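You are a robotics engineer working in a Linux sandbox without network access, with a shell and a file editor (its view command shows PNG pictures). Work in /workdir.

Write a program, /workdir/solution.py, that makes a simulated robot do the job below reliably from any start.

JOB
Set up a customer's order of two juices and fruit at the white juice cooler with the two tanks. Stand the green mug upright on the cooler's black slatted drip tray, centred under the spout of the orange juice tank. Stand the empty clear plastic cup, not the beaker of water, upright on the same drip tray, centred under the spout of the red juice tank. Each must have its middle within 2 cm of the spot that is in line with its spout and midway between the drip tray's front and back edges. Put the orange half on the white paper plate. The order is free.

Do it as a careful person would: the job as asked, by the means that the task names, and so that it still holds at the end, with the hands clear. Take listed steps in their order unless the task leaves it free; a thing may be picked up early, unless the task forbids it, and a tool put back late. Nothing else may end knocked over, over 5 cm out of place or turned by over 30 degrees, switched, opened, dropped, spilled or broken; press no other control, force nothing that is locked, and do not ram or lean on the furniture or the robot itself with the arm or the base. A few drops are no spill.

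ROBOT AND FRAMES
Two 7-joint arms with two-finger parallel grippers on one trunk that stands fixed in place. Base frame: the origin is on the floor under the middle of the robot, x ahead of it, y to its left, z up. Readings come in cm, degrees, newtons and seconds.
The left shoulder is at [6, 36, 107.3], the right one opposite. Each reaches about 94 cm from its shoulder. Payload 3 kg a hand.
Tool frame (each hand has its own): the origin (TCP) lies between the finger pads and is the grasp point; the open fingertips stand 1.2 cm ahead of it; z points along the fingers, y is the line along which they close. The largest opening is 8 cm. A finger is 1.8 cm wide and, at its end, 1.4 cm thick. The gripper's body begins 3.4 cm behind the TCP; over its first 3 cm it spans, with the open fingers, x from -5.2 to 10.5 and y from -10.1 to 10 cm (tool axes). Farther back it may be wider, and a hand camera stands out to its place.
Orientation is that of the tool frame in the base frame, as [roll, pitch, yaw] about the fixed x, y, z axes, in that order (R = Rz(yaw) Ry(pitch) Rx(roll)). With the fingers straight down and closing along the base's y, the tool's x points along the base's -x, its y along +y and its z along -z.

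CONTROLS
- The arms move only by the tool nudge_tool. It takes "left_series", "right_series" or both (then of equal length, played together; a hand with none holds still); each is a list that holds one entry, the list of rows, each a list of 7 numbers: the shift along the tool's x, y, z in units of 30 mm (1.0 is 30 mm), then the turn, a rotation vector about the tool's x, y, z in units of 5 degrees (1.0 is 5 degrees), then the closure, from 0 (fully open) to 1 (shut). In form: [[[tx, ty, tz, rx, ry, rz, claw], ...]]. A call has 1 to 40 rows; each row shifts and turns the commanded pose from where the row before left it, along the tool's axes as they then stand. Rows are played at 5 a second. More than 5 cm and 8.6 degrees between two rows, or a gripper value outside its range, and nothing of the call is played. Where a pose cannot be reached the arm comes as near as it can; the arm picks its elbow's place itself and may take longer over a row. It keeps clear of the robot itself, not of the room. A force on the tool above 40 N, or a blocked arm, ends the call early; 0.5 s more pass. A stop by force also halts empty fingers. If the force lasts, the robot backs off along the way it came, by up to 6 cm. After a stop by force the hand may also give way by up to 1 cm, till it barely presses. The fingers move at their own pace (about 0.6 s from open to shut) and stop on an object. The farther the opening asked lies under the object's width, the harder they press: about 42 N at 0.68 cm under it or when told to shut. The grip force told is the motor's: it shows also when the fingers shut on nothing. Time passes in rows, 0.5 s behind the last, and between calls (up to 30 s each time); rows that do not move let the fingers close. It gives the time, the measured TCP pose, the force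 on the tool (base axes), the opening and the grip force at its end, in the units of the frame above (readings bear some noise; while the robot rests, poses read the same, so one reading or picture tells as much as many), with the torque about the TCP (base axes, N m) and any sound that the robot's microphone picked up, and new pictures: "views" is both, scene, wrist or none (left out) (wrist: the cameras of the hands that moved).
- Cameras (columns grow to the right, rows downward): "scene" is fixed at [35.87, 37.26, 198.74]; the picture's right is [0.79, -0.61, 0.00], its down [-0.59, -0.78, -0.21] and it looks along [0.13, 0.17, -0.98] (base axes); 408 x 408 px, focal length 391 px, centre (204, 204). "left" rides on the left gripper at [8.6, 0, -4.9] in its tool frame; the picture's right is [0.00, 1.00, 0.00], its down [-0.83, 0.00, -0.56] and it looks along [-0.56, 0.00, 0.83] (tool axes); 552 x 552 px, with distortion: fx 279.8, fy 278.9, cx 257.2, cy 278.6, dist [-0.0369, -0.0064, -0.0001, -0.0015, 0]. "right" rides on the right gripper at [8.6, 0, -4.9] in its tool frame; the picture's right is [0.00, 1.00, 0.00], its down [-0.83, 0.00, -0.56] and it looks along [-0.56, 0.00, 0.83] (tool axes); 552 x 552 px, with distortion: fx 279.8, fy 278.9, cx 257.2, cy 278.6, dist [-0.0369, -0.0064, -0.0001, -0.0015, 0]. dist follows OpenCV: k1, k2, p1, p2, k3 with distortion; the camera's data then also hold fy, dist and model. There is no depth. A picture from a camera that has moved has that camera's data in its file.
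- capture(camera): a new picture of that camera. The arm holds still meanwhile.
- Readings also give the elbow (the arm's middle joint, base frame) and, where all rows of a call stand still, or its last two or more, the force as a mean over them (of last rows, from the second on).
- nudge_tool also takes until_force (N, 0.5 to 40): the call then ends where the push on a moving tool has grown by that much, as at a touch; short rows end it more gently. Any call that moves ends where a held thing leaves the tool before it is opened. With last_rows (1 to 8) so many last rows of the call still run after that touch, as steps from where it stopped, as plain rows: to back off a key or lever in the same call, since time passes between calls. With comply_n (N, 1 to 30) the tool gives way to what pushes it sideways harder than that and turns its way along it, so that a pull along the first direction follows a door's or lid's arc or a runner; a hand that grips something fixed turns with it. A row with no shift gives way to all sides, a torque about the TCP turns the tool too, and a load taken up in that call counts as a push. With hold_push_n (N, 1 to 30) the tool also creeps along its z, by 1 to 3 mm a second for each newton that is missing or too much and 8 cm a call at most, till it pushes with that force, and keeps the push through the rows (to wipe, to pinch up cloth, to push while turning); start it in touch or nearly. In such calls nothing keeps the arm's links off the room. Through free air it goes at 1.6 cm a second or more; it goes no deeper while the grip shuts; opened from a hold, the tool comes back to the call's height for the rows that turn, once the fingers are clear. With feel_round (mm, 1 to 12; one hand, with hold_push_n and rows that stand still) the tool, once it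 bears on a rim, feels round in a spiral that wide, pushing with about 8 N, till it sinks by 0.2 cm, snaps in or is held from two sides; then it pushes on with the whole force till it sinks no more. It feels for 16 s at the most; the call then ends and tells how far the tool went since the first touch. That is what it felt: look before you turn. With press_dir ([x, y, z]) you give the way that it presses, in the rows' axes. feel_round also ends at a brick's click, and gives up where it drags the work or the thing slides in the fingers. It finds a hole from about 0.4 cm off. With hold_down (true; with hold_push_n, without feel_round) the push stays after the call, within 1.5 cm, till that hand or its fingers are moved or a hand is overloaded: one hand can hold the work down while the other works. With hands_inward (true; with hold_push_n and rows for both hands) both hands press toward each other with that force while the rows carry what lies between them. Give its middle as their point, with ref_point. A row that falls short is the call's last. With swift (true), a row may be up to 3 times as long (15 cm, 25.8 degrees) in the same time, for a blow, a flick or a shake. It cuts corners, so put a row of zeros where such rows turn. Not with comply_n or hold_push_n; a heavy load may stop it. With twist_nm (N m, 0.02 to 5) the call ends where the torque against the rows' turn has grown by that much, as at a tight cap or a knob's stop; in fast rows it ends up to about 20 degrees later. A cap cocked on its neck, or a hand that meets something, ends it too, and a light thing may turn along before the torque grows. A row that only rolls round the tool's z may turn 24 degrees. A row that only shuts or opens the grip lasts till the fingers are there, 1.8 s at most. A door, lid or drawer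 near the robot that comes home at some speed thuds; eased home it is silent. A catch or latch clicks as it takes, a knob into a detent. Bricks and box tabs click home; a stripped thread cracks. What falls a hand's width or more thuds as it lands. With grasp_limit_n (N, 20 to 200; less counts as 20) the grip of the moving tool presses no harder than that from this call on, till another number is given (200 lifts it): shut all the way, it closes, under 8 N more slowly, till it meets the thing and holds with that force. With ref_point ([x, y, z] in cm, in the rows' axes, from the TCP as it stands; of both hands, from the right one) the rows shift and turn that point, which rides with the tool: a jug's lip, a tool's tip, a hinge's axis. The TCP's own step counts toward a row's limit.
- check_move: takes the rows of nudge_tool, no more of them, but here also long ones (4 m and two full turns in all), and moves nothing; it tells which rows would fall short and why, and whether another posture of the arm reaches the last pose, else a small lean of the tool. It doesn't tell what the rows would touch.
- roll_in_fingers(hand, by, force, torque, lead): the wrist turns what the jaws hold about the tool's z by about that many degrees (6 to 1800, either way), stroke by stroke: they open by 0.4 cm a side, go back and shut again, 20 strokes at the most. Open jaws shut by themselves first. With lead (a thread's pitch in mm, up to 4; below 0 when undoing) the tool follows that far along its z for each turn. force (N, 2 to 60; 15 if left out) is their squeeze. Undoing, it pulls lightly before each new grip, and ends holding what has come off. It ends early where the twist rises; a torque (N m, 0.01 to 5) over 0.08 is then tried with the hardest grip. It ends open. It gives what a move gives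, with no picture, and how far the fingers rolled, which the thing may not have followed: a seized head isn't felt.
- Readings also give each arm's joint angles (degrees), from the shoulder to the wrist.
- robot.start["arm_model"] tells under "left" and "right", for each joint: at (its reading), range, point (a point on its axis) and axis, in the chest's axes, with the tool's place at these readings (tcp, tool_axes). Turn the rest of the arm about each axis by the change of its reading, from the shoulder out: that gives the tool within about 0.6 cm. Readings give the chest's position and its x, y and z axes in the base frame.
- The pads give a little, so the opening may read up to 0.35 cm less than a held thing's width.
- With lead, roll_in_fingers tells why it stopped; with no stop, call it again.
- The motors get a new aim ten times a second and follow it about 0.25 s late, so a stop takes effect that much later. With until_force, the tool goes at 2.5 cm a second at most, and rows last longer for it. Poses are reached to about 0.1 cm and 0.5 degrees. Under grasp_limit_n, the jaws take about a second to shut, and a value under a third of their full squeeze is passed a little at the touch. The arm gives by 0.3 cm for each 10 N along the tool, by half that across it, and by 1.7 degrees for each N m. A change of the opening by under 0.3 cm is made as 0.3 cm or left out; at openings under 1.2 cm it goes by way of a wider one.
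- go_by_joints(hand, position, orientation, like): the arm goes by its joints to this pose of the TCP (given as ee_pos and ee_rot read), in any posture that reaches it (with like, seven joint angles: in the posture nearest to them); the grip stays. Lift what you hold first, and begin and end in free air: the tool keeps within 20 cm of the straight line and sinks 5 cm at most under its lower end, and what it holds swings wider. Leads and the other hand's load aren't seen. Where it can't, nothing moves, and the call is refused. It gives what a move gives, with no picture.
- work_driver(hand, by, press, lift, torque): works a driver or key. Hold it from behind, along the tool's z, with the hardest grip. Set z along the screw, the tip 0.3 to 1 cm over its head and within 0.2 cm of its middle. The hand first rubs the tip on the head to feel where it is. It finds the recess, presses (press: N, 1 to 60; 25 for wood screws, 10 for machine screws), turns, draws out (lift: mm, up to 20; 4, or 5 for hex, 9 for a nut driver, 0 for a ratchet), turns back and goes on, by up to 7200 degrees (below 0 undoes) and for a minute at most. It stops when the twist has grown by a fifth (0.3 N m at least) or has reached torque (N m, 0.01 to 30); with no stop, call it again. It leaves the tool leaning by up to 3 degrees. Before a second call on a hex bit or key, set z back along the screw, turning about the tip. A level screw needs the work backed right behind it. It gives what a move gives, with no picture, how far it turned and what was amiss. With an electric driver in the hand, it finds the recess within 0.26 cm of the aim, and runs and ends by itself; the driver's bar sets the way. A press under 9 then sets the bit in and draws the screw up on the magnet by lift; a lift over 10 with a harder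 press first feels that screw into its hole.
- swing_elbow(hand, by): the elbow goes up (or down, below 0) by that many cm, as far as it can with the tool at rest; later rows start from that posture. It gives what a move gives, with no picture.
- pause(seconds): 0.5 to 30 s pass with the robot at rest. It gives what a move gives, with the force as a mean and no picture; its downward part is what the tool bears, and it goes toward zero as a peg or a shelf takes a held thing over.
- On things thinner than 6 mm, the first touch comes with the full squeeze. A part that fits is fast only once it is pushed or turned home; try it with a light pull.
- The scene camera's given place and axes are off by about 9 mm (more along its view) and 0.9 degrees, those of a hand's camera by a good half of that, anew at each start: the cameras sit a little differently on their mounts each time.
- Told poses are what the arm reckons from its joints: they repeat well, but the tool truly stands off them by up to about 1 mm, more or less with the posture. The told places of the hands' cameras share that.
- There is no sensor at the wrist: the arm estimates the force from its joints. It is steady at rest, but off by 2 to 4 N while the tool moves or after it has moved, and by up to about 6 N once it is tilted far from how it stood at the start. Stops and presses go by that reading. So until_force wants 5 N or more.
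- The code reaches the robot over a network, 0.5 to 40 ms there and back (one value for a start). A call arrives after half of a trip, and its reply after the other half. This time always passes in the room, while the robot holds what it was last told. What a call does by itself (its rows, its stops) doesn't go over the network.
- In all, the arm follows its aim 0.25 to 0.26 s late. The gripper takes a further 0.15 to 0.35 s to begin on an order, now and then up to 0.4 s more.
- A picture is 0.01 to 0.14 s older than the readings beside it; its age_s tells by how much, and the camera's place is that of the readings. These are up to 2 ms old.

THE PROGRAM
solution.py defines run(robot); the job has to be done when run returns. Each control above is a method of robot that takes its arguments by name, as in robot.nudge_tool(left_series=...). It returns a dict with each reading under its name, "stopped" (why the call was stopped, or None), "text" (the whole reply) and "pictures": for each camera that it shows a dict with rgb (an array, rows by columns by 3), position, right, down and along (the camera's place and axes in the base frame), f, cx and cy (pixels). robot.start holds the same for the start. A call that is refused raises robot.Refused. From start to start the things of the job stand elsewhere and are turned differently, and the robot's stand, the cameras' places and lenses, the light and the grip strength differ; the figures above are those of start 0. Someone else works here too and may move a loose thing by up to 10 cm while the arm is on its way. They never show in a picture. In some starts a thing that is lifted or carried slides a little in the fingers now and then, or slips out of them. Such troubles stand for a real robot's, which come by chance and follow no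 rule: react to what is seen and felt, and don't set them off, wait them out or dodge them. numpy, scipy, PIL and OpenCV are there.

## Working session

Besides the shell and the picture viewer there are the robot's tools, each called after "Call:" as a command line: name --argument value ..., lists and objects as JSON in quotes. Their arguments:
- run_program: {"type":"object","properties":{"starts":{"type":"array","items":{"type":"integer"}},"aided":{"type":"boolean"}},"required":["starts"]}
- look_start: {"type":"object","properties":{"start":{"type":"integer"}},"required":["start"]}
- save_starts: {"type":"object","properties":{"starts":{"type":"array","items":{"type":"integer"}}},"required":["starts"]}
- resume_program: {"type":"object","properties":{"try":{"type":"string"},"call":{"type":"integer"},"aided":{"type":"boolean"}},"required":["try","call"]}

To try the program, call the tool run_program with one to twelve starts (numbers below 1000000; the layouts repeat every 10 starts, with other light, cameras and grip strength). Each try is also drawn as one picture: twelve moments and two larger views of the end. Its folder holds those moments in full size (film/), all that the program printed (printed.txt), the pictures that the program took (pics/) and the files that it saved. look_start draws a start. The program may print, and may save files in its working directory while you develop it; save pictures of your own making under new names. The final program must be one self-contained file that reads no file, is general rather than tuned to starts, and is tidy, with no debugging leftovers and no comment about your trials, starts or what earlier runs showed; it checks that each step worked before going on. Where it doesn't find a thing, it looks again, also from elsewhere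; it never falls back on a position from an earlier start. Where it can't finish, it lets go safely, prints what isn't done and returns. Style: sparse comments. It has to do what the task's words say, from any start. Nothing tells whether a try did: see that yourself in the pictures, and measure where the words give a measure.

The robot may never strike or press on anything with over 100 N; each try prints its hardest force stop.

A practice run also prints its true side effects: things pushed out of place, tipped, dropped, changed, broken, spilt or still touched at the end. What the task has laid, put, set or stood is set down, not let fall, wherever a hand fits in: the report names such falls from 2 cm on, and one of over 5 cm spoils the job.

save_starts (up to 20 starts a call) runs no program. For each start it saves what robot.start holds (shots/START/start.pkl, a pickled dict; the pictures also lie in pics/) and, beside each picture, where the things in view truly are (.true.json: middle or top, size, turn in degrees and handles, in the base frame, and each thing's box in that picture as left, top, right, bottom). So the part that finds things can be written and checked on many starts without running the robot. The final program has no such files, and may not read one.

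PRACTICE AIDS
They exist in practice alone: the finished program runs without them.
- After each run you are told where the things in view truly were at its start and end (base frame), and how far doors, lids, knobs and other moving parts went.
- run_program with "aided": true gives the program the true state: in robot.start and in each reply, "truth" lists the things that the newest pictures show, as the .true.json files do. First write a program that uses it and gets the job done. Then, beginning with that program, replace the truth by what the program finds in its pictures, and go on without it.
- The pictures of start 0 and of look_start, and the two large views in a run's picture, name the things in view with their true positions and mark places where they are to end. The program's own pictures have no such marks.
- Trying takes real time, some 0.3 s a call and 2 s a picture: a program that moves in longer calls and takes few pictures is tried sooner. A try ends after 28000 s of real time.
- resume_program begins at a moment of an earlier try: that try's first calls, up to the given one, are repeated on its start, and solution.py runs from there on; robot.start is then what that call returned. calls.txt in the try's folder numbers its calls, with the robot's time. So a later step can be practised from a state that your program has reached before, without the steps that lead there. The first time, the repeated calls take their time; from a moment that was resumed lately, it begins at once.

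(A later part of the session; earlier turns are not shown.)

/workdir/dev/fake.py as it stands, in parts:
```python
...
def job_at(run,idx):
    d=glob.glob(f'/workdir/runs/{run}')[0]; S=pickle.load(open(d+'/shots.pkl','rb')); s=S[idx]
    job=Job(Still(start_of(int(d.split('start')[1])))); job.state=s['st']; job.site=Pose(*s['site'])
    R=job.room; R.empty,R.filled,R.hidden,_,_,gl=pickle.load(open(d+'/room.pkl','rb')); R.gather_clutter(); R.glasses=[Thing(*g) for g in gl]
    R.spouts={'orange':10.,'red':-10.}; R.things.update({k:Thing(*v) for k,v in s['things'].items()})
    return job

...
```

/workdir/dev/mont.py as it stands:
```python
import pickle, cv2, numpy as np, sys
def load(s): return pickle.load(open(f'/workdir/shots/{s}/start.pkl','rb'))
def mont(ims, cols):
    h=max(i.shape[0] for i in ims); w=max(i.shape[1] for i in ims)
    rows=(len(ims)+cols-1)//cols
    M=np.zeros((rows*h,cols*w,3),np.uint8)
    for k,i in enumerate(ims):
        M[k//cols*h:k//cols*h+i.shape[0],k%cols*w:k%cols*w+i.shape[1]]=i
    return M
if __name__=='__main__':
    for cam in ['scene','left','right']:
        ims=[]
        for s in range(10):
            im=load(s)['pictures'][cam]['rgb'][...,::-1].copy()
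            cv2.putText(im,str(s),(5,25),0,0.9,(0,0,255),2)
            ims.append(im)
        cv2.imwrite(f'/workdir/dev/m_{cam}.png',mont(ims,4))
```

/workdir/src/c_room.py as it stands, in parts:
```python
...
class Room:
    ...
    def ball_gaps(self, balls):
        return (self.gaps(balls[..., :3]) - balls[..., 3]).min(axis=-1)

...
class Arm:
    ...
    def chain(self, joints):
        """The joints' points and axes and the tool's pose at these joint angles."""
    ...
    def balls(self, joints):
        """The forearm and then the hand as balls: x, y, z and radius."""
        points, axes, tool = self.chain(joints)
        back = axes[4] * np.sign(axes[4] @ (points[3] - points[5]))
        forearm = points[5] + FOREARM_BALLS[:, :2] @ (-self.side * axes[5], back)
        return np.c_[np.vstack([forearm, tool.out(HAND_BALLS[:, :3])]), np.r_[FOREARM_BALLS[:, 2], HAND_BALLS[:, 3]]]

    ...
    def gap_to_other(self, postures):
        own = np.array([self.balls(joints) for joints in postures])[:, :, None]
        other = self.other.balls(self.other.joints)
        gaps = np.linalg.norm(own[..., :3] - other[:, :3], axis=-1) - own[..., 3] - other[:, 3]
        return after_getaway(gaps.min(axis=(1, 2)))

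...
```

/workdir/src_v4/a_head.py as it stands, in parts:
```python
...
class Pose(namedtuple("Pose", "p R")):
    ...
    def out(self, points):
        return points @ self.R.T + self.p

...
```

```bash
cd /workdir; cat src/a_head.py; cat src/c_room.py
```

```text
"""Stands the mug and the clear cup under the juice cooler's spouts and puts the orange half on the plate.

Lengths are in cm, angles in degrees. Planning is done in the cooler's frame: the origin lies on the
floor under the middle of the drip tray, x points into the counter, y along it to the left, z up.
"""
import contextlib
import functools
import heapq
import itertools
from collections import namedtuple

import cv2
import numpy as np
from scipy import ndimage, optimize
from scipy.spatial.transform import Rotation

HANDS = ("left", "right")
UP = np.array([0.0, 0.0, 1.0])

COUNTER_Z = 80.0
COUNTER_EDGE = -7.5
TRAY_Z = 84.2
TRAY_HALF = np.array([5.3, 18.9])
SLAT_PITCH = 1.1
PADDLE_X, PADDLE_Z = 4.0, 99.9
SPOUT_SPREAD = 10.0
PLATE_FLOOR = 0.45
COOLER_BOXES = (
    ((-5.5, -19.3, 0.0), (6.0, 19.3, TRAY_Z)),
    ((5.7, -20.2, 0.0), (42.0, 20.2, 108.5)),
    ((0.2, -20.2, 108.0), (38.0, 20.2, 144.0)),
)
UNSURVEYED_BOXES = (
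    ((0.2, -300.0, 0.0), (300.0, -20.2, 300.0)),
    ((10.0, 116.0, 0.0), (300.0, 300.0, 300.0)),
    ((63.0, -300.0, 0.0), (300.0, 300.0, 300.0)),
)
SPOUT_BOXES = (
    ((3.5, -1.3, 99.7), (6.0, 1.3, 108.0)),
    ((1.3, -1.3, 104.5), (4.0, 1.3, 108.0)),
)

Kind = namedtuple("Kind", "radius height ring")
KINDS = {
    "cup": Kind(3.75, 9.6, 3.63),
    "mug": Kind(3.9, 9.5, 3.9),
    "orange": Kind(3.4, 3.4, 3.4),
    "plate": Kind(8.9, 1.8, 8.85),
    "beaker": Kind(4.0, 12.0, 3.9),
}
WATER_LEVEL = 8.9
HANDLE_REACH = 7.7
HANDLE_LOOP = np.array([(5.3, 8.0), (6.6, 7.2), (7.15, 5.5), (6.6, 3.8), (5.3, 3.0)])
CUP_TAPER, CUP_BASE = 5.5, 2.83
MAX_OPENING = 8.0


class Trouble(Exception):
    """A step did not work; the job looks again and tries anew."""


class Blocked(Trouble):
    """A thing cannot be moved as things stand."""


def turned(spin):
    return cv2.Rodrigues(np.asarray(spin, float))[0]


def about_z(angle):
    return turned(np.radians(angle) * UP)


def toward(angle):
    angle = np.radians(angle)
    return np.stack([np.cos(angle), np.sin(angle), np.zeros_like(angle)], axis=-1)


def bearing(vector):
    return np.degrees(np.arctan2(vector[1], vector[0]))


def angle_between(a, b):
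    return abs((a - b + 180) % 360 - 180)


def lattice(*axes):
    return np.stack(np.meshgrid(*axes, indexing="ij"), axis=-1).astype(float)


def attitude(heading, tilt, lean=0.0, camera_on_top=False):
    """Tool axes for fingers that point `tilt` off straight down, towards `heading`."""
    axes = Rotation.from_euler("yxz", [180 - tilt, lean, heading], degrees=True).as_matrix()
    return axes @ about_z(180) if camera_on_top else axes


class Pose(namedtuple("Pose", "p R")):
    def moved(self, shift):
        return Pose(self.p + shift, self.R)

    def at(self, x=None, y=None, z=None):
        return Pose(np.array([old if new is None else new for old, new in zip(self.p, (x, y, z))]), self.R)

    def out(self, points):
        return points @ self.R.T + self.p

    def into(self, points):
        return (points - self.p) @ self.R

    def turn_to(self, other):
        return Rotation.from_matrix(self.R.T @ other.R).as_rotvec()

    def relative(self, other):
        return Pose(self.into(other.p), self.R.T @ other.R)

    def then(self, other):
        return Pose(self.out(other.p), self.R @ other.R)

    def steps_to(self, other, step, turn):
        spin = self.turn_to(other)
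        count = max(np.linalg.norm(other.p - self.p) / step, np.degrees(np.linalg.norm(spin)) / turn)
        count = max(1, int(np.ceil(count)))
        return [Pose(self.p + (other.p - self.p) * part, self.R @ turned(spin * part))
                for part in np.arange(1, count + 1) / count]

    def along(self, way, step, turn):
        return [pose for a, b in zip([self, *way], way) for pose in a.steps_to(b, step, turn)]


class Thing(namedtuple("Thing", "name foot handle guessed", defaults=(None, False))):
    """`foot` is the middle of the underside, `handle` the bearing of the mug's handle, which may be `guessed`."""

    @property
    def kind(self):
        return KINDS[self.name]

    @property
    def middle(self):
        """The foot of the middle of its outline, handle and all."""
        if self.handle is None:
            return self.foot
        return self.foot + (HANDLE_REACH - self.kind.radius) / 2 * toward(self.handle)

    def pillars(self):
        """Upright cylinders (foot, radius, height) that enclose it."""
        body = [(self.foot, self.kind.radius, self.kind.height)]
        if self.handle is None:
            return body
        return body + [(self.foot + reach * toward(self.handle) + 2 * UP, 1.0, 7.0) for reach in (5, HANDLE_REACH - 1)]

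    def points(self):
        ring = toward(np.arange(0, 360, 30.0))
        return np.vstack([foot + radius * ring + z * UP
                          for foot, radius, height in self.pillars() for z in (0, height / 2, height)])


# ---------------------------------------------------------------- the robot's shape

def box_points(low, high, step=2.0):
    return lattice(*[np.linspace(a, b, 2 + int((b - a) / step)) for a, b in zip(low, high)]).reshape(-1, 3)


HAND_POINTS = np.vstack([
    box_points((-2.0, -9.2, -10.0), (2.0, 9.2, -3.5), 2.6),
    lattice((-1.0, 1.0), (-10.1, 10.1), (-10.0, -7.8, -5.6, -3.5)).reshape(-1, 3),
    box_points((-5.2, -1.7, -8.3), (-3.0, 1.7, -4.3)),
    [(x, y, z) for x, z in ((5.0, -7.8), (7.5, -6.3), (9.2, -4.6), (10.6, -6.6), (9.0, -8.2)) for y in (-1.6, 1.6)],
])
WRIST_BALLS = np.array([*((0, 0, z, 4.7) for z in (-13, -17, -21, -25)), (0, -7, -14, 2.5), (0, 7, -14, 2.5)])
HAND_BALLS = np.array([(0, 0, -2, 5.0), (0, -7, -6.5, 4.5), (0, 7, -6.5, 4.5), (7.5, 0, -6.5, 4.0), (0, 0, -12, 6.0)])
# The forearm as balls: how far inward along the sixth joint's axis, how far back from the wrist, and the radius.
FOREARM_BALLS = np.array([(0, 0, 6), (7.5, 0, 6), (7.5, 9, 4), (4, 17, 5.5), (0, 24, 6), (0, 31, 6.5), (0, 38, 9)])
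WRIST_BACK, WRIST_OFFSET, ARM_SPAN = 20.7, 8.8, (18.0, 71.9)
SHOULDER_RADIUS = 7.0
EASY_POSTURE = np.array([-45.0, -10, 0, 120, 0, 70, -30])
CAMERA_AT = np.array([8.6, 0.0, -4.9])


def finger_parts(opening):
    """Corner points of both fingers' tips and shanks in the tool frame."""
    tip = lattice((-0.9, 0.9), opening / 2 + np.array([0.0, 1.45]), (-0.6, 1.2)).reshape(-1, 3)
    knuckle = lattice((-1.2, 1.2), opening / 2 + np.array([0.9, 2.7]), (-3.4, -2.0)).reshape(-1, 3)
    shank = np.vstack([tip[(tip[:, 2] < 0) & (tip[:, 1] > opening / 2)], knuckle])
    return [part * (1, side, 1) for side in (-1, 1) for part in (tip, shank)]


# ---------------------------------------------------------------- what is in the way

def outside_by(beyond):
    return np.linalg.norm(np.maximum(beyond, 0), axis=-1) + np.minimum(beyond.max(axis=-1), 0)


def from_things(points, things):
    least = np.full(points.shape[:-1], np.inf)
    for foot, radius, height in (pillar for thing in things for pillar in thing.pillars()):
        away = points - foot
        beyond = np.stack([np.hypot(away[..., 0], away[..., 1]) - radius, away[..., 2] - height], axis=-1)
        least = np.minimum(least, outside_by(beyond))
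    return least


class Room:
    """Distances to the cooler, to the known things and to whatever else stands on the counter."""

    CELL, BORDER = 1.5, 9
    VOXELS = lattice(np.arange(COUNTER_EDGE + 3, 63, CELL), np.arange(24, 116, CELL),
                     np.arange(COUNTER_Z + 0.5, 106, CELL))

    def __init__(self):
        self.spouts = {}
        self.things = {}
        self.glasses = []
        self.slack = 0.0
        self.empty, self.filled, self.hidden = np.zeros((3, *self.VOXELS.shape[:-1]), bool)
        self.gather_clutter()

    def others(self, *names):
        return [thing for name, thing in self.things.items() if name not in names]

    def carve(self, view):
        """Space is empty where the bare counter shows through it; known things hide what lies behind them."""
        plain = view.free.copy()
        for thing in self.things.values():
            plain *= view.beside(thing.points(), 5) if view.sees(thing.points()).any() else 1
        plain *= view.beside(box_points((*COOLER_BOXES[1][0][:2], COUNTER_Z), COOLER_BOXES[1][1], 10), 5)
        at = view.pixels(self.VOXELS)
        bare, shown = sample(bare_counter(view), at) > 0.5, sample(plain, at) > 0.5
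        self.empty |= bare & shown
        self.filled |= shown
        self.hidden |= view.sees(self.VOXELS) & ~shown
        for thing in self.things.values():
            self.empty |= np.linalg.norm((self.VOXELS - thing.foot)[..., :2], axis=-1) < thing.kind.radius + 1.5
        self.gather_clutter()

    def note_glasses(self, views):
        """The counter shows through clear vessels, so whatever looks like one is noted apart."""
        self.glasses = []
        for _ in range(6):
            glass = search(views, "beaker", [*self.things.values(), *self.glasses], [COUNTER_GRID[15:, 12:]])
            if not glass:
                break
            self.glasses.append(glass)

    def gather_clutter(self):
        unseen = ~self.hidden & (self.VOXELS[..., 2] < 102)
        standing = np.logical_and.accumulate(~self.empty & (self.filled | unseen), axis=2)
        standing = np.pad(standing, ((self.BORDER, self.BORDER), (self.BORDER, self.BORDER), (0, self.BORDER)))
        inside, outside = ndimage.distance_transform_edt(standing), ndimage.distance_transform_edt(~standing)
        self.clutter = self.CELL * np.where(standing, 0.5 - inside, outside - 0.5)

    def boxes(self):
        spouts = [np.add(box, (0, y, 0)) for y in self.spouts.values() for box in SPOUT_BOXES]
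        return [*COOLER_BOXES, *UNSURVEYED_BOXES, *spouts]

    def distance(self, points, skip=()):
        cells = (points - self.VOXELS[0, 0, 0]) / self.CELL + (self.BORDER, self.BORDER, 0)
        least = ndimage.map_coordinates(self.clutter, np.moveaxis(cells, -1, 0), order=1, mode="nearest")
        least = np.minimum(least, from_things(points, self.glasses)) + self.slack
        for low, high in self.boxes():
            least = np.minimum(least, outside_by(np.maximum(low - points, points - high)))
        return np.minimum(least, from_things(points, self.others(*skip)))

    def gaps(self, points, skip=()):
        """Distances as above, or to the counter itself."""
        counter = np.hypot(np.maximum(COUNTER_EDGE - points[..., 0], 0), np.maximum(points[..., 2] - COUNTER_Z, 0))
        return np.minimum(self.distance(points, skip), counter)

    def ball_gaps(self, balls):
        return (self.gaps(balls[..., :3]) - balls[..., 3]).min(axis=-1)

    def hand_gaps(self, poses, opening, skip=()):
        """The gap that the hand keeps at each pose."""
        return np.hstack([self.distance(placed(poses, np.vstack(finger_parts(opening))), skip),
                          self.gaps(placed(poses, HAND_POINTS), skip),
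                          self.gaps(placed(poses, WRIST_BALLS[:, :3]), skip) - WRIST_BALLS[:, 3]]).min(axis=1)


def placed(poses, points):
    return np.array([pose.out(points) for pose in poses])


def after_getaway(gaps):
    """The least of these gaps; getting away from a tight start doesn't count."""
    return gaps[np.argmax(np.append(np.diff(gaps) < -0.05, True)):].min()


# ---------------------------------------------------------------- moving

FOREARM_ROOM, AMPLE_ROOM = 0.8, 7.0
RESTS = ((32, 68, 118, 20), (15, 78, 118, 45), (38, 52, 120, 0), (0, 80, 122, 70))


class Arm:
    def __init__(self, job, hand):
        self.job, self.hand = job, hand
        self.side = 1 if hand == "left" else -1
        self.model = {key: np.array(value) for key, value in job.robot.start["arm_model"][hand].items()}
        self.chest = Pose(np.array(job.state["chest position"]), np.array(job.state["chest axes"]).T)
        self.claw = 0.0
        self.parked = False
        self.dice = np.random.default_rng(0)
        self.fix, self.fix_fit = Pose(np.zeros(3), np.eye(3)), 0.5

    def reading(self, name):
        return self.job.state[f"{self.hand}_{name}"]

    @property
    def other(self):
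        return self.job.arms[1 - HANDS.index(self.hand)]

    @property
    def joints(self):
        return np.array(self.reading("joint angles"))

    @property
    def pose(self):
        axes = Rotation.from_euler("xyz", self.reading("ee_rot"), degrees=True).as_matrix()
        return self.job.site.relative(Pose(np.array(self.reading("ee_pos")), axes))

    @property
    def shoulder(self):
        return self.job.site.into(self.chest.out(self.model["point"][0]))

    def view(self, picture=None):
        view = View(picture or self.job.robot.capture(camera=self.hand)["pictures"][self.hand], self.job.site)
        opening = self.reading("width")
        if opening > MAX_OPENING - 0.3:
            fix, fit = camera_fix(view, self.pose, opening)
            if fit > self.fix_fit:
                self.fix, self.fix_fit = fix, fit
        view.camera = view.camera.then(self.fix)
        view.mask_hand(self.pose, opening)
        return view

    def ease(self, pose):
        """How far the arm is from being fully folded or fully stretched."""
        inward = self.shoulder - (pose.p - WRIST_BACK * pose.R[:, 2])
        along = inward @ pose.R[:, 2]
        span = np.hypot(along, np.sqrt(max(inward @ inward - along ** 2, 0)) - WRIST_OFFSET)
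        return min(span - ARM_SPAN[0], ARM_SPAN[1] - span)

    def chain(self, joints):
        """The joints' points and axes and the tool's pose at these joint angles."""
        link, points, axes = self.job.site.relative(self.chest), [], []
        for point, axis, angle in zip(self.model["point"], self.model["axis"], np.radians(joints - self.model["at"])):
            points.append(link.out(point))
            axes.append(link.R @ axis)
            turn = turned(axis * angle)
            link = link.then(Pose(point - turn @ point, turn))
        return np.array(points), np.array(axes), link.then(Pose(self.model["tcp"], self.model["tool_axes"].T))

    def leverage(self, joints):
        """The tool's pose, and how each joint shifts (in m) and turns it."""
        points, axes, tool = self.chain(joints)
        return tool, np.vstack([np.cross(axes, tool.p - points).T / 100, axes.T])

    def solve(self, joints, goal, rounds=8):
        """The joint angles for the goal that lie nearest to these, or None."""
        low, high = self.model["range"].T
        for _ in range(rounds):
            tool, effect = self.leverage(joints)
            miss = np.r_[(goal.p - tool.p) / 100, tool.R @ tool.turn_to(goal)]
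            if np.linalg.norm(miss) < 0.004:
                break
            for _ in range(2):
                step = np.degrees(effect.T @ np.linalg.solve(effect @ effect.T + 1e-4 * np.eye(6), miss))
                effect = effect * ((joints + step > low) & (joints + step < high))
            joints = np.clip(joints + np.clip(step, -20, 20), low, high)
        return joints if np.linalg.norm(miss) < 0.015 else None

    def postures(self, way, joints=None):
        """The joint angles along the way, as the arm moves them as little as it can, and whether it gets to the end."""
        found = [self.joints if joints is None else joints]
        for goal in self.pose.along(way, 2.5, 6):
            joints = self.solve(found[-1], goal)
            if joints is None:
                return found, False
            found.append(joints)
        return found, True

    def swings(self):
        """Other postures for the present pose, each with how much higher its elbow lies."""
        def rise(joints):
            return self.chain(joints)[0][3, 2] - self.chain(self.joints)[0][3, 2]

        for way in (1, -1):
            joints = self.joints
            for _ in range(6):
                idle = 12 * np.linalg.svd(self.leverage(joints)[1])[2][-1]
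                idle *= np.sign(way * (rise(joints + idle) - rise(joints - idle)))
                swung = self.solve(np.clip(joints + idle, *self.model["range"].T), self.pose)
                if swung is None or way * (rise(swung) - rise(joints)) < 0.2:
                    break
                joints = swung
                yield rise(joints), joints

    def balls(self, joints):
        """The forearm and then the hand as balls: x, y, z and radius."""
        points, axes, tool = self.chain(joints)
        back = axes[4] * np.sign(axes[4] @ (points[3] - points[5]))
        forearm = points[5] + FOREARM_BALLS[:, :2] @ (-self.side * axes[5], back)
        return np.c_[np.vstack([forearm, tool.out(HAND_BALLS[:, :3])]), np.r_[FOREARM_BALLS[:, 2], HAND_BALLS[:, 3]]]

    def forearm_gap(self, postures):
        balls = np.array([self.balls(joints) for joints in postures])
        return after_getaway(self.job.room.ball_gaps(balls[:, :len(FOREARM_BALLS)]))

    def room_along(self, way, joints=None):
        """The least gap that the forearm keeps on a way that the arm can follow."""
        postures, whole = self.postures(way, joints)
        return self.forearm_gap(postures) if whole else -np.inf

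    def gap_to_other(self, postures):
        own = np.array([self.balls(joints) for joints in postures])[:, :, None]
        other = self.other.balls(self.other.joints)
        gaps = np.linalg.norm(own[..., :3] - other[:, :3], axis=-1) - own[..., 3] - other[:, 3]
        return after_getaway(gaps.min(axis=(1, 2)))

    def rows(self, poses):
        return [[*map(float, a.into(b.p) / 3), *map(float, np.degrees(a.turn_to(b)) / 5), self.claw]
                for a, b in zip([self.pose, *poses], poses)]

    def can_follow(self, way):
        postures, whole = self.postures(way)
        if not whole or self.gap_to_other(postures) < 5:
            return False
        try:
            reply = self.job.robot.check_move(**{f"{self.hand}_series": [self.rows(way)]})
        except self.job.robot.Refused:
            return False
        return "fall short" not in reply["text"]

    def play(self, rows, **options):
        self.parked = False
        for first in range(0, len(rows), 40):
            options[f"{self.hand}_series"] = [rows[first:first + 40]]
            try:
                self.job.state = self.job.robot.nudge_tool(**options)
            except self.job.robot.Refused as refusal:
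                return str(refusal)
            if self.job.state["stopped"]:
                return self.job.state["stopped"]
        return None

    def move(self, way, step, **options):
        """Follows a short way and tells why it was stopped, if it was."""
        return self.play(self.rows(self.pose.along(way, step, 1.9 * step)), **options)

    def travel(self, way, step, **options):
        """Follows a long way. The arm picks its own posture, so the forearm's room is checked on the go."""
        poses = self.pose.along(way, step, 1.9 * step)
        while poses:
            self.make_room(poses)
            count = int(max(3 * self.forearm_gap(self.postures(poses)[0]), 5) / step)
            stretch, poses = poses[:count], poses[count:]
            if self.forearm_gap(self.postures(stretch)[0]) < FOREARM_ROOM:
                return "no room for the forearm"
            stopped = self.play(self.rows(stretch), **options)
            if stopped:
                return stopped
        return None

    def make_room(self, way):
        """Swings the elbow if the forearm has little room on this way and that leaves it more."""
        present = self.room_along(way)
        if present > 3:
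            return
        choices = [(min(self.room_along(way, joints), 6) - 0.03 * np.abs(joints - self.joints).max(), rise)
                   for rise, joints in self.swings()
                   if self.forearm_gap([joints]) > 2 and self.gap_to_other([joints]) > 5]
        room, rise = max(choices, default=(-np.inf, 0))
        if room > present + 0.5:
            with contextlib.suppress(self.job.robot.Refused):
                self.job.state = self.job.robot.swing_elbow(hand=self.hand, by=float(rise))

    def arrived(self, pose, within=0.6):
        now = self.pose
        return np.linalg.norm(now.p - pose.p) < within and np.degrees(np.linalg.norm(now.turn_to(pose))) < 5 * within

    def go(self, way, step=4.0, within=0.6, **options):
        stopped = self.travel(way, step, **options)
        if not stopped and not self.arrived(way[-1], within / 2) and self.arrived(way[-1], 4.0):
            stopped = self.move(way[-1:], step / 2, **options)
        if stopped or not self.arrived(way[-1], within):
            raise Trouble(f"the {self.hand} hand did not get there ({stopped or 'out of reach'})")

    def set_opening(self, opening, **options):
        self.claw = 1 - opening / MAX_OPENING
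        self.play([[0, 0, 0, 0, 0, 0, self.claw]] * 3, **options)

    def ways_to(self, goal):
        """Ways for the empty hand: direct, over the top, and round through the aisle."""
        start = self.pose
        high = max(start.p[2], goal.p[2])
        shapes = [[start, goal], [start, start.at(z=high), goal.at(z=high), goal]]
        for z, lane in itertools.product((high, max(high, 110) + 2), (None, -14.0, -22.0)):
            first, last = (pose.at(x=lane and min(lane, pose.p[0]), z=z) for pose in (start, goal))
            shapes += [[start, first, last, goal], [start, start.at(z=z), first, last, goal.at(z=z), goal]]
        for shape in shapes:
            half = len(shape) // 2
            before, after = shape[half - 1], shape[half]
            middle = Pose((before.p + after.p) / 2, before.R @ turned(before.turn_to(after) / 2))
            yield [*shape[1:half], middle, *shape[half:]]
            if np.linalg.norm(before.turn_to(after)) > np.radians(100):
                yield [*shape[1:half], Pose(middle.p, middle.R @ about_z(180)), *shape[half:]]

    def clear_ways(self, goal, opening):
        """Those of the ways on which the hand keeps its distance."""
        start, room = self.pose, self.job.room
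        needed = min(2.0, room.hand_gaps([start, goal], opening).min() - 0.3)
        clear = (way for way in self.ways_to(goal) if room.hand_gaps(start.along(way, 2.5, 10), opening).min() > needed)
        return itertools.islice(clear, 5)

    def route(self, goal):
        return next((way for way in self.clear_ways(goal, self.reading("width"))
                     if self.room_along(way) > 1.5 and self.can_follow(way)), None)

    def roomy(self, postures):
        """Whether the arm keeps well away from everything, with the hand above the counter and ahead of the trunk."""
        balls = np.array([self.balls(joints) for joints in postures])
        middles, radii = balls[:, len(FOREARM_BALLS):, :3], HAND_BALLS[:, 3]
        from_shoulder = middles - self.shoulder
        from_shoulder[..., 2] = np.maximum(from_shoulder[..., 2], 0)
        gaps = [np.linalg.norm(from_shoulder, axis=-1) - radii - SHOULDER_RADIUS,
                middles[..., 2] - radii - COUNTER_Z, self.job.site.out(middles)[..., 0] + 15]
        gaps = [self.job.room.ball_gaps(balls), *(gap.min(axis=1) for gap in gaps)]
        return min(*map(after_getaway, gaps), self.gap_to_other(postures)) > 5

    def unwind(self, goal):
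        """Goes by its joints to an easy posture at the goal, in a roundabout way where the straight one has no room."""
        easy = self.solve(EASY_POSTURE, goal, 40)
        if easy is None or self.arrived(goal, 3.0) and np.abs(easy - self.joints).max() < 25:
            return
        for spread in np.linspace(0, 80, 200):
            bend = np.clip((self.joints + easy) / 2 + self.dice.normal(0, spread, 7), *0.95 * self.model["range"].T)
            postures = np.vstack([np.linspace(self.joints, bend, 16), np.linspace(bend, easy, 16)[1:]])
            if self.roomy(postures):
                break
        else:
            return
        with contextlib.suppress(self.job.robot.Refused):
            for joints in [easy] if self.arrived(goal, 3.0) and not spread else postures[5::5]:
                pose = self.job.site.then(self.chain(joints)[2])
                self.job.state = self.job.robot.go_by_joints(
                    hand=self.hand, position=pose.p.tolist(), like=joints.tolist(),
                    orientation=Rotation.from_matrix(pose.R).as_euler("xyz", degrees=True).tolist())
                if self.job.state["stopped"] or np.abs(self.joints - joints).max() > 15:
                    break

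    def park(self):
        """Draws back to the robot's side."""
        rests = [self.job.site.relative(Pose(np.array([x, self.side * y, z]), attitude(self.side * heading, 0)))
                 for x, y, z, heading in RESTS]
        rests = [rest for rest in rests if self.job.room.hand_gaps([rest], MAX_OPENING)[0] > 8]
        for _ in range(4):
            if self.parked or not rests:
                return
            way = next(filter(None, map(self.route, rests)), None)
            if way:
                self.travel(way, 4.0)
            else:
                self.back_away()
            rest = way[-1] if way else rests[0]
            self.unwind(rest)
            self.parked = self.arrived(rest, 3.0)

    def back_away(self):
        """Takes the hand a little way out from whatever it is near."""
        goals = [self.pose.moved((x, y, z)) for x in (-9, -5, 0) for y in (0, -7, 7) for z in (3, 8)]
        gaps = self.job.room.hand_gaps([*goals, self.pose], self.reading("width"))
        goals = [goal for gap, goal in zip(gaps, goals) if gaps[-1] < 8 and gap > gaps[-1] + 2]
        way = next(filter(None, map(self.route, goals)), None)
        if way:
            self.travel(way, 4.0)
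```

```bash
cd /workdir; ls runs/021_start151 runs/021_start151/film; grep -n "go_by_joints" runs/021_start151/calls.txt | cut -c1-330; grep -l "blocked" runs/0{17,18,19,20,21}_*/log.txt; grep -h "UNWIND.*blocked" runs/0*/log.txt | cut -c1-200
```

```text
runs/021_start151:
calls.txt
film
film.png
log.txt
pics
printed.txt
room.pkl
shots.pkl
solution.py

runs/021_start151/film:
00_0s.png
01_19s.png
02_32s.png
03_63s.png
04_90s.png
05_102s.png
06_125s.png
07_142s.png
08_168s.png
09_201s.png
10_224s.png
11_262s.png
4:4 7.5 s go_by_joints
20:20 25.1 s go_by_joints
51:51 107.4 s go_by_joints
89:89 182.2 s go_by_joints
92:92 189.8 s go_by_joints
95:95 196.3 s go_by_joints
125:125 255.8 s go_by_joints
runs/019_start127/log.txt
runs/021_start151/log.txt
[354/1073]       UNWIND right [-119.0, 62.7, 109.2, 125.7, -49.0, 112.4, 12.9] -> [-110.8, 51.5, 95.4, 127.2, -43.6, 109.5, 6.9] stopped (right hand): the arm was blocked; the commanded pose is now th
[359/1091]       UNWIND right [-145.2, 64.6, 127.4, 124.9, -47.1, 102.3, 13.2] -> [-122.7, 37.1, 110.7, 122.5, -64.5, 120.8, 10.0] stopped (right hand): the arm was blocked; the commanded pose is now 
[178/542]       UNWIND right [-147.9, 61.8, 127.6, 125.1, -45.1, 99.8, 11.2] -> [-107.3, 10.7, 92.1, 111.3, -29.9, 117.9, -72.4] stopped (right hand): the arm was blocked; the commanded pose is now th
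[186/557]       UNWIND right [-148.8, 61.5, 127.6, 125.9, -44.9, 98.6, 10.6] -> [-119.3, 18.1, 105.7, 114.2, -48.0, 101.8, 16.8] stopped (right hand): the arm was blocked; the commanded pose is now th
```

```bash
cd /workdir; cat src/z_dev.py; cat dev/fake.py; cat src/z_res.py; cat build.sh
```

```text
import pickle, time, traceback
SHOTS=[]; T0=time.time(); TAG=['start']; TR={}
NAMES={'mug':'mug','clear drink cup':'cup','orange half':'orange','paper plate':'plate'}
def _truth(st):
    for t in st.get('truth',[]) or []: TR[t['name']]=t
def _slim(st): return {k:v for k,v in st.items() if k not in('pictures','truth','text','arm_model')}
def true_thing(job,name):
    t=[v for k,v in TR.items() if NAMES.get(k)==name]
    if not t: return ''
    t=t[0]; c=job.site.into(np.array(t['centre'])); c[2]=t['foot_top_z'][0]; h=None
    if name=='mug': h=t['yaw']-bearing(job.site.R[:,0]); c=c-1.9*toward(h); h=round(h)
    return f" TRUE {c.round(2)} h {h} tilt {t['tilt']}"
def log(job,msg):
    msg=msg.replace('; the commanded pose now lies on the row\'s line, as far along as the tool got','').replace('the force on the tool changed by as much as was asked','touch')
    print(f"[{job.state['time_s']:.0f}/{time.time()-T0:.0f}]",msg,file=open('log.txt','a'))
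class Spy:
    def __init__(s,robot): s.r=robot; s.start=robot.start; s.Refused=robot.Refused; s.job=None
    def __getattr__(s,n): return getattr(s.r,n)
    def capture(s,camera):
        o=s.r.capture(camera=camera); _truth(o); s.keep(o['pictures'][camera],camera); return o
    def keep(s,pic,cam):
        SHOTS.append(dict(pic=dict(pic),cam=cam,tag=TAG[-1],truth=dict(TR),st=_slim(s.job.state),site=tuple(s.job.site),things={k:tuple(v) for k,v in s.job.things.items()}))
    def nudge_tool(s,**k):
        o=s.r.nudge_tool(**k); _truth(o); h='left' if 'left_series' in k else 'right'
        p=s.job.site.into(np.array(o[h+'_ee_pos']))
        snd=[v for kk,v in o.items() if 'sound' in kk or 'heard' in kk]
        log(s.job,f"      {h} {len(k[h+'_series'][0])} rows -> {p.round(1)} w {o[h+'_width']} F {o[h+'_ft_force']} {o['stopped'] or ''} {snd or ''}")
        return o
def desc(job,x):
    if isinstance(x,Plan): return f"<{x.arm.hand} {x.thing.name} {x.thing.foot.round(1)} h {x.thing.handle} {(x.style.tilt,x.style.side,x.style.camera_on_top)}{'s%.1f'%x.style.short if x.style.short else ''} {x.heading}->{x.last_heading}>"
    if isinstance(x,Arm): return x.hand
    if isinstance(x,View): return f"view{len(SHOTS)-1}"
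    if isinstance(x,Pose): return f"P{x.p.round(1)}"
    if isinstance(x,np.ndarray): return str(x.round(1))
    if isinstance(x,(list,tuple)): return f"[{len(x)}]" if len(x)>4 else '('+', '.join(desc(job,y) for y in x)+')'
    if isinstance(x,float): return f"{x:.2f}"
    return str(x)
def wrap(name):
    f=getattr(Job,name)
    def g(job,*a,**k):
        TAG.append(name+' '+(a[0] if a and isinstance(a[0],str) else a[0].thing.name if a and isinstance(a[0],Plan) else '') if name not in('look','park','update') else TAG[-1])
        ind='  '*(len(TAG)-2)
        try: r=f(job,*a,**k)
        except Trouble as e: log(job,f"{ind}{name}{desc(job,a)} TROUBLE {e}"); raise
        finally: TAG.pop()
        extra=''
        if name=='update': extra=f" now {job.things[a[0]].foot.round(2)} h {job.things[a[0]].handle}{'?'*int(job.things[a[0]].guessed)} miss {job.miss(a[0]) if a[0] in ORDER else 0:.2f}"+true_thing(job,a[0])
        if name=='survey':
            extra=' '+'; '.join(f"{n} {t.foot.round(1)} {t.handle}"+true_thing(job,n) for n,t in job.things.items())+' glasses '+' '.join(str(g.foot[:2].round(0)) for g in job.room.glasses)
            pickle.dump((job.room.empty,job.room.filled,job.room.hidden,{k:tuple(t) for k,t in job.things.items()},tuple(job.site),[tuple(g) for g in job.room.glasses]),open('room.pkl','wb'))
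        if name=='find_cooler': extra=f" site {job.site.p.round(1)} {bearing(job.site.R[:,0]):.1f} {job.room.spouts}"
        if name!='park': log(job,f"{ind}{name}{desc(job,a)} -> {desc(job,r)}{extra}")
        return r
    setattr(Job,name,g)
for n in('look','confirm','find_cooler','survey','update','look_for','choose','approach','pick_up','carry','follow_plate','take_back','let_go','transfer'): wrap(n)
_lower=Job.lower
def lower(arm,pose):
    r=_lower(arm,pose); log(arm.job,f"  lower -> {r:.2f}"); return r
Job.lower=staticmethod(lower)
_play=Arm.play
def play(arm,rows,**k):
    way=[arm.pose]
    for r in rows: way.append(way[-1].then(Pose(np.array(r[:3])*3,turned(np.radians(np.array(r[3:6])*5)))))
    P,ok=arm.postures(way[1:]); r=_play(arm,rows,**k); g=arm.job.room.ball_gaps(arm.balls(arm.joints)[:7])
    d=np.abs(P[-1]-arm.joints).max()
    if (d>12 and not r) or g<2.5: log(arm.job,f"      POSTURE off {d:.0f} gap {g:.1f} q {arm.joints.round(0)} pred {P[-1].round(0)} {ok}")
    return r
Arm.play=play
_travel=Arm.travel
def travel(arm,*a,**k):
    r=_travel(arm,*a,**k)
    if r and 'no room' in r: log(arm.job,f"      NOROOM {arm.hand} {arm.joints.round(0)}")
    return r
Arm.travel=travel
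def _swing(s,**k):
    h=k['hand']; o=s.r.swing_elbow(**k); log(s.job,f"      SWING {h} {k['by']:.1f} {s.job.state[h+'_joint angles']} -> {o[h+'_joint angles']} dz {o[h+'_elbow'][2]-s.job.state[h+'_elbow'][2]:.1f} {o['stopped'] or ''}"); return o
Spy.swing_elbow=_swing
def _unw(s,**k):
    o=s.r.go_by_joints(**k); log(s.job,f"      UNWIND {k['hand']} {s.job.state[k['hand']+'_joint angles']} -> {o[k['hand']+'_joint angles']} {o['stopped'] or ''}"); return o
def _chk(s,**k):
    o=s.r.check_move(**k)
    if 'fall short' in o['text']: log(s.job,f"      check {list(k)[0][:5]} {len(list(k.values())[0][0])} rows: {o['text'][:150]}")
    return o
Spy.go_by_joints=_unw; Spy.check_move=_chk
def run(robot):
    spy=Spy(robot); job=Job(spy); spy.job=job; _truth(robot.start)
    for c in robot.start['pictures']: spy.keep(robot.start['pictures'][c],c)
    try:
        try: job.work()
        except Trouble as trouble: print(f"Giving up: {trouble}.")
        job.finish()
        log(job,'END '+' '.join(f"{n} {job.miss(n):.2f}" for n in ORDER))
    except Exception:
        log(job,traceback.format_exc()); raise
    finally:
        pickle.dump(SHOTS,open('shots.pkl','wb'))
from lib import *
class Refused(Exception): pass
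def start_of(n): return pickle.load(open(f'/workdir/shots/{n%10}/start.pkl','rb'))
class Still:
    Refused=Refused
    def __init__(s,start): s.start=start
    def check_move(s,**k): return {'text':'ok'}
def job_at(run,idx):
    d=glob.glob(f'/workdir/runs/{run}')[0]; S=pickle.load(open(d+'/shots.pkl','rb')); s=S[idx]
    job=Job(Still(start_of(int(d.split('start')[1])))); job.state=s['st']; job.site=Pose(*s['site'])
    R=job.room; R.empty,R.filled,R.hidden,_,_,gl=pickle.load(open(d+'/room.pkl','rb')); R.gather_clutter(); R.glasses=[Thing(*g) for g in gl]
    R.spouts={'orange':10.,'red':-10.}; R.things.update({k:Thing(*v) for k,v in s['things'].items()})
    return job

import lib
class FakeView:
    free=1
    def beside(s,*a): return 1
class Sim:
    Refused=Refused
    def __init__(s,layout,rng,shake=10,verbose=False):
        s.start=start_of(layout); s.state={k:v for k,v in s.start.items() if k not in('pictures',)}; s.rng=rng; s.v=verbose
        e,f,h,th,site,gl=pickle.load(open('/workdir/dev/rooms.pkl','rb'))[layout]
        s.world={k:Thing(*v) for k,v in th.items()}; s.held=None; s.rows=0; s.unw=0; s.worst=9; s.drift=0; s.idle=np.eye(7)[0]; s.notes=[]
        job=s.job=Job(s); job.state=s.state; job.site=Pose(*site); R=job.room; R.spouts={'orange':10.,'red':-10.}
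        s.R=Room(); s.R.empty,s.R.filled,s.R.hidden=e,f,h; s.R.gather_clutter(); s.R.glasses=[Thing(*g) for g in gl]; s.R.things=s.world; s.R.spouts=R.spouts
        s.shake=shake; s.victim=rng.choice(['cup','mug','orange','plate']) if shake else None
        def survey(earlier=()):
            for x,y,hd in SURVEYS[0]:
                if not job.look((x,y,COUNTER_Z),hd,(0,15,30),45): s.notes.append(f'no view {x,y}')
            R.empty,R.filled,R.hidden=e,f,h; R.gather_clutter(); R.glasses=s.R.glasses; R.things.update(s.world)
        job.survey=survey
        job.find_cooler=lambda: job.look((2,0,96),0,(30,20,40),38) or s.notes.append('no front')
        for a in job.arms: a.view=lambda picture=None: FakeView()
        def pp(view,thing,reach,taken):
            if thing.name==s.victim: s.victim=None; s.move_thing(thing.name)
            t=s.world[thing.name]; return t if np.abs(t.foot-thing.foot)[:2].max()<=reach else None
        lib.pinpoint=pp
    def move_thing(s,n):
        for _ in range(200):
            t=s.world[n]; t=t._replace(foot=t.foot+s.rng.uniform(4,s.shake)*toward(s.rng.uniform(0,360)))
            if t.foot[0]>COUNTER_EDGE+2.5+(4 if n=='plate' else 0) and s.R.distance(t.points()+0.5*UP,[n]).min()>0.8 and t.foot[1]>23 and np.linalg.norm(s.job.site.out(t.foot+1.7*UP)-(6,36,107.3))<95.5: s.world[n]=t; s.notes.append(f'moved {n} {t.foot[:2].round(0)}'); return
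    def check_move(s,**k): return {'text':'ok'}
    def put(s,arm,pose,q):
        P=s.job.site.then(pose); h=arm.hand; s.state=dict(s.state)
        s.state.update({h+'_ee_pos':P.p.tolist(),h+'_ee_rot':Rotation.from_matrix(P.R).as_euler('xyz',degrees=True).tolist(),h+'_joint angles':list(q),'stopped':None})
    def go_by_joints(s,hand,position,orientation,like):
        arm=s.job.arms[HANDS.index(hand)]; s.unw+=1
        if not arm.arrived(s.job.site.relative(Pose(np.array(position),Rotation.from_euler('xyz',orientation,degrees=True).as_matrix())),3): s.notes.append('far unwind')
        s.put(arm,s.job.site.relative(Pose(np.array(position),Rotation.from_euler('xyz',orientation,degrees=True).as_matrix())),like); return s.state
    def swing_elbow(s,hand,by):
        arm=s.job.arms[HANDS.index(hand)]; q=min(arm.swings(),key=lambda e:abs(e[0]-by))[1]; s.notes.append(f'swing{hand[0]}{by:.0f}'); s.put(arm,arm.pose,q); return s.state
    def nudge_tool(s,**k):
        s.calls=getattr(s,'calls',0)+1
        h='left' if 'left_series' in k else 'right'; arm=s.job.arms[HANDS.index(h)]; pose,q=arm.pose,arm.joints
        for r in k[h+'_series'][0]:
            s.rows+=1; nxt=pose.then(Pose(np.array(r[:3])*3,turned(np.radians(np.array(r[3:6])*5))))
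            if 'until_force' in k and s.held and nxt.out(s.held[1])[2]<s.floor(nxt.out(s.held[1])): break
            q2=arm.solve(q,nxt,12)
            if q2 is None: s.notes.append('FELL SHORT'); break
            pose,q=nxt,q2
            if s.drift and np.abs(r[:3]).max()>0.4:
                n=np.linalg.svd(arm.leverage(q)[1])[2][-1]; n*=np.sign(n@s.idle); s.idle=n
                q2=arm.solve(np.clip(q+s.drift*n,*arm.model['range'].T),pose)
                if q2 is not None: q=q2
            g=s.R.ball_gaps(arm.balls(q)[:7]); s.worst=min(s.worst,g)
        s.put(arm,pose,q); w=8*(1-r[6])
        if w<0.1 and not s.held:
            n=min(ORDER,key=lambda n:np.linalg.norm(s.world[n].foot-pose.p)); t=s.world[n]
            s.held=(n,pose.into(t.foot),None if t.handle is None else pose.R.T@toward(t.handle))
        if s.held:
            n,o,hd=s.held; s.world[n]=Thing(n,pose.out(o),None if hd is None else bearing(pose.R@hd))
            if w>0.1:
                f=s.world[n].foot; f[2]=TRAY_Z if f[1]<19 else COUNTER_Z; s.held=None
            else: w=6.1 if n=='orange' else .5
        s.state[h+'_width']=w; return s.state
    def floor(s,p): return (TRAY_Z if p[1]<19 else COUNTER_Z)-0.2

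def run(robot):
    base=pickle.load(open('/workdir/shots/7/start.pkl','rb'))
    spy=Spy(robot); spy.start={**base,**robot.start}; job=Job(spy); spy.job=job; _truth(robot.start)
    d='/workdir/runs/010_start57'; S=pickle.load(open(d+'/shots.pkl','rb')); s=S[11]; job.site=Pose(*s['site'])
    R=job.room; R.empty,R.filled,R.hidden,_,_,gl=pickle.load(open(d+'/room.pkl','rb')); R.gather_clutter(); R.glasses=[Thing(*g) for g in gl]
    R.spouts={'orange':10.,'red':-10.}; R.things.update({k:Thing(*v) for k,v in s['things'].items()})
    arm=job.arms[1]; job.arms[0].parked=True
    try:
        if arm.reading('width')<1:
            arm.claw=1.0
            plan=Plan(arm,job.things['cup'],job.spot_for('cup'),Style(38,0.8,1),30.0,30.0)
            try:
                job.carry(plan,plan.carry()); job.set_down(plan,plan.place)
            except Trouble as e: print(e)
        else: arm.claw=0.55
        job.things['cup']=plan.lowered if arm.claw==1.0 or 'plan' in dir() else Thing('cup',np.array([0.5,-6.6,84.2]))
        arm.park(); print('parked',arm.parked)
    except Exception: log(job,traceback.format_exc()); raise
#!/bin/sh
cd /workdir && cat src/a_head.py src/b_eyes.py src/c_room.py src/d_job.py > solution.py
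[ "$1" = dev ] && cat src/z_dev.py >> solution.py
python3 -c "import ast;ast.parse(open('/workdir/solution.py').read())" && wc -l solution.py
```

```bash
cd /workdir/dev; cat > t40.py <<'E'
from fake import *
np.set_printoptions(precision=1,suppress=True,linewidth=200)
for run,idx,qs in (('021_start151',17,[[-147.9, 61.8, 127.6, 125.1, -45.1, 99.8, 11.2],[-107.3, 10.7, 92.1, 111.3, -29.9, 117.9, -72.4],[-119.3, 18.1, 105.7, 114.2, -48.0, 101.8, 16.8],[-48.0, -26.6, -2.4, 129.6, -1.1, 77.1, -29.8]]),
   ('019_start127',17,[[-119.0, 62.7, 109.2, 125.7, -49.0, 112.4, 12.9],[-110.8, 51.5, 95.4, 127.2, -43.6, 109.5, 6.9],[-145.2, 64.6, 127.4, 124.9, -47.1, 102.3, 13.2],[-122.7, 37.1, 110.7, 122.5, -64.5, 120.8, 10.0]])):
    job=job_at(run,idx); a=job.arms[1]
    print(run,job.site.p, 'ranges',a.model['range'].tolist())
    for q in qs:
        q=np.array(q); P,A,T=a.chain(q); B=a.balls(q)
        print(q,'elbow',job.site.out(P[3]),'wrist',job.site.out(P[5]),'tcp',job.site.out(T.p),'z',T.R[:,2].round(2),'room gap',job.room.ball_gaps(B).round(1),'other',round(a.gap_to_other([q]),1))
E
python3 t40.py; sed -n 85,97p ../runs/021_start151/calls.txt; cat lib.py | head -20
```

```text
021_start151 [ 61.5 -32.2   0. ] ranges [[-164.0, 164.0], [-99.0, 99.0], [-164.0, 164.0], [6.0, 174.0], [-164.0, 164.0], [-33.0, 179.0], [-209.0, 119.0]]
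[-147.9   61.8  127.6  125.1  -45.1   99.8   11.2] elbow [-12.1 -55.1 126.6] wrist [ 23.4 -66.6 138.8] tcp [ 32.1 -68.  118.1] z [-0.  0. -1.] room gap 22.7 other 77.3
[-107.3   10.7   92.1  111.3  -29.9  117.9  -72.4] elbow [ 12.2 -43.8 138.4] wrist [ 50.  -52.8 132.5] tcp [ 39.5 -58.  113.3] z [-0.8 -0.1 -0.6] room gap 5.2 other 60.5
[-119.3   18.1  105.7  114.2  -48.   101.8   16.8] elbow [  9.2 -46.6 138. ] wrist [ 47.5 -53.8 133.4] tcp [ 44.4 -64.4 113.8] z [-0.5 -0.4 -0.7] room gap 5.2 other 63.6
[-48.  -26.6  -2.4 129.6  -1.1  77.1 -29.8] elbow [  1.2 -31.2 139.2] wrist [ 26.4 -61.3 138.6] tcp [ 32.  -68.  117.9] z [-0.  0. -1.] room gap 22.8 other 46.8
019_start127 [ 46.1 -37.2   0. ] ranges [[-164.0, 164.0], [-99.0, 99.0], [-164.0, 164.0], [6.0, 174.0], [-164.0, 164.0], [-33.0, 179.0], [-209.0, 119.0]]
[-119.    62.7  109.2  125.7  -49.   112.4   12.9] elbow [ -0.2 -63.2 124.2] wrist [ 39.  -62.8 127.5] tcp [ 37.9 -59.7 105.2] z [-0.4  0.1 -0.9] room gap -2.9 other 80.7
[-110.8   51.5   95.4  127.2  -43.6  109.5    6.9] elbow [  5.1 -61.6 127.6] wrist [ 43.6 -60.  119.8] tcp [ 37.  -56.8  98.5] z [-0.6  0.1 -0.8] room gap -4.5 other 81.7
[-145.2   64.6  127.4  124.9  -47.1  102.3   13.2] elbow [-11.9 -56.4 125.4] wrist [ 23.5 -66.8 138.7] tcp [ 32.1 -67.9 117.9] z [-0.  0. -1.] room gap 7.1 other 78.7
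[-122.7   37.1  110.7  122.5  -64.5  120.8   10. ] elbow [  3.5 -54.2 134.3] wrist [ 42.5 -57.2 131.2] tcp [ 35.2 -68.3 113.1] z [-0.7 -0.5 -0.6] room gap -3.1 other 73.2
85 171.5 s nudge_tool
86 171.5 s capture
87 173.5 s check_move
88 178.4 s nudge_tool
89 182.2 s go_by_joints
90 182.2 s check_move
91 186.4 s nudge_tool
92 189.8 s go_by_joints
93 189.8 s check_move
94 191.6 s nudge_tool
95 196.3 s go_by_joints
96 196.4 s check_move
97 197.9 s nudge_tool
import pickle,glob,sys,time
for f in ('a_head','b_eyes','c_room','d_job'): exec(compile(open(f'/workdir/src/{f}.py').read(),f,'exec'))
from mont import mont,load
np.set_printoptions(precision=2,suppress=True,linewidth=200)
def runs(pat='00[56]'):
    for f in sorted(glob.glob(f'/workdir/runs/{pat}_*/shots.pkl')):
        yield f.split('/')[-2].replace('_start',':'),pickle.load(open(f,'rb'))
def hand_pose(st,h): return Pose(np.array(st[h+'_ee_pos']),Rotation.from_euler('xyz',st[h+'_ee_rot'],degrees=True).as_matrix())
I0=Pose(np.zeros(3),np.eye(3))
def views(S):
    """calibrated views in the true site frame"""
    fix={}
    for h in HANDS:
        c=[camera_fix(View(s['pic'],I0),hand_pose(s['st'],h),s['st'][h+'_width']) for s in S if s['cam']==h and s['st'][h+'_width']>7.7][:3]
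        fix[h]=max(c,key=lambda e:e[1])[0]
    out=[]
    for s in S:
        F=Pose(*s['site']); v=View(s['pic'],F); v.tag=s['tag']; v.s=s; v.cam=s['cam']
        if s['cam']!='scene':
            v.camera=v.camera.then(fix[s['cam']]); v.hand=F.relative(hand_pose(s['st'],s['cam'])); v.mask_hand(v.hand,s['st'][s['cam']+'_width'])
```

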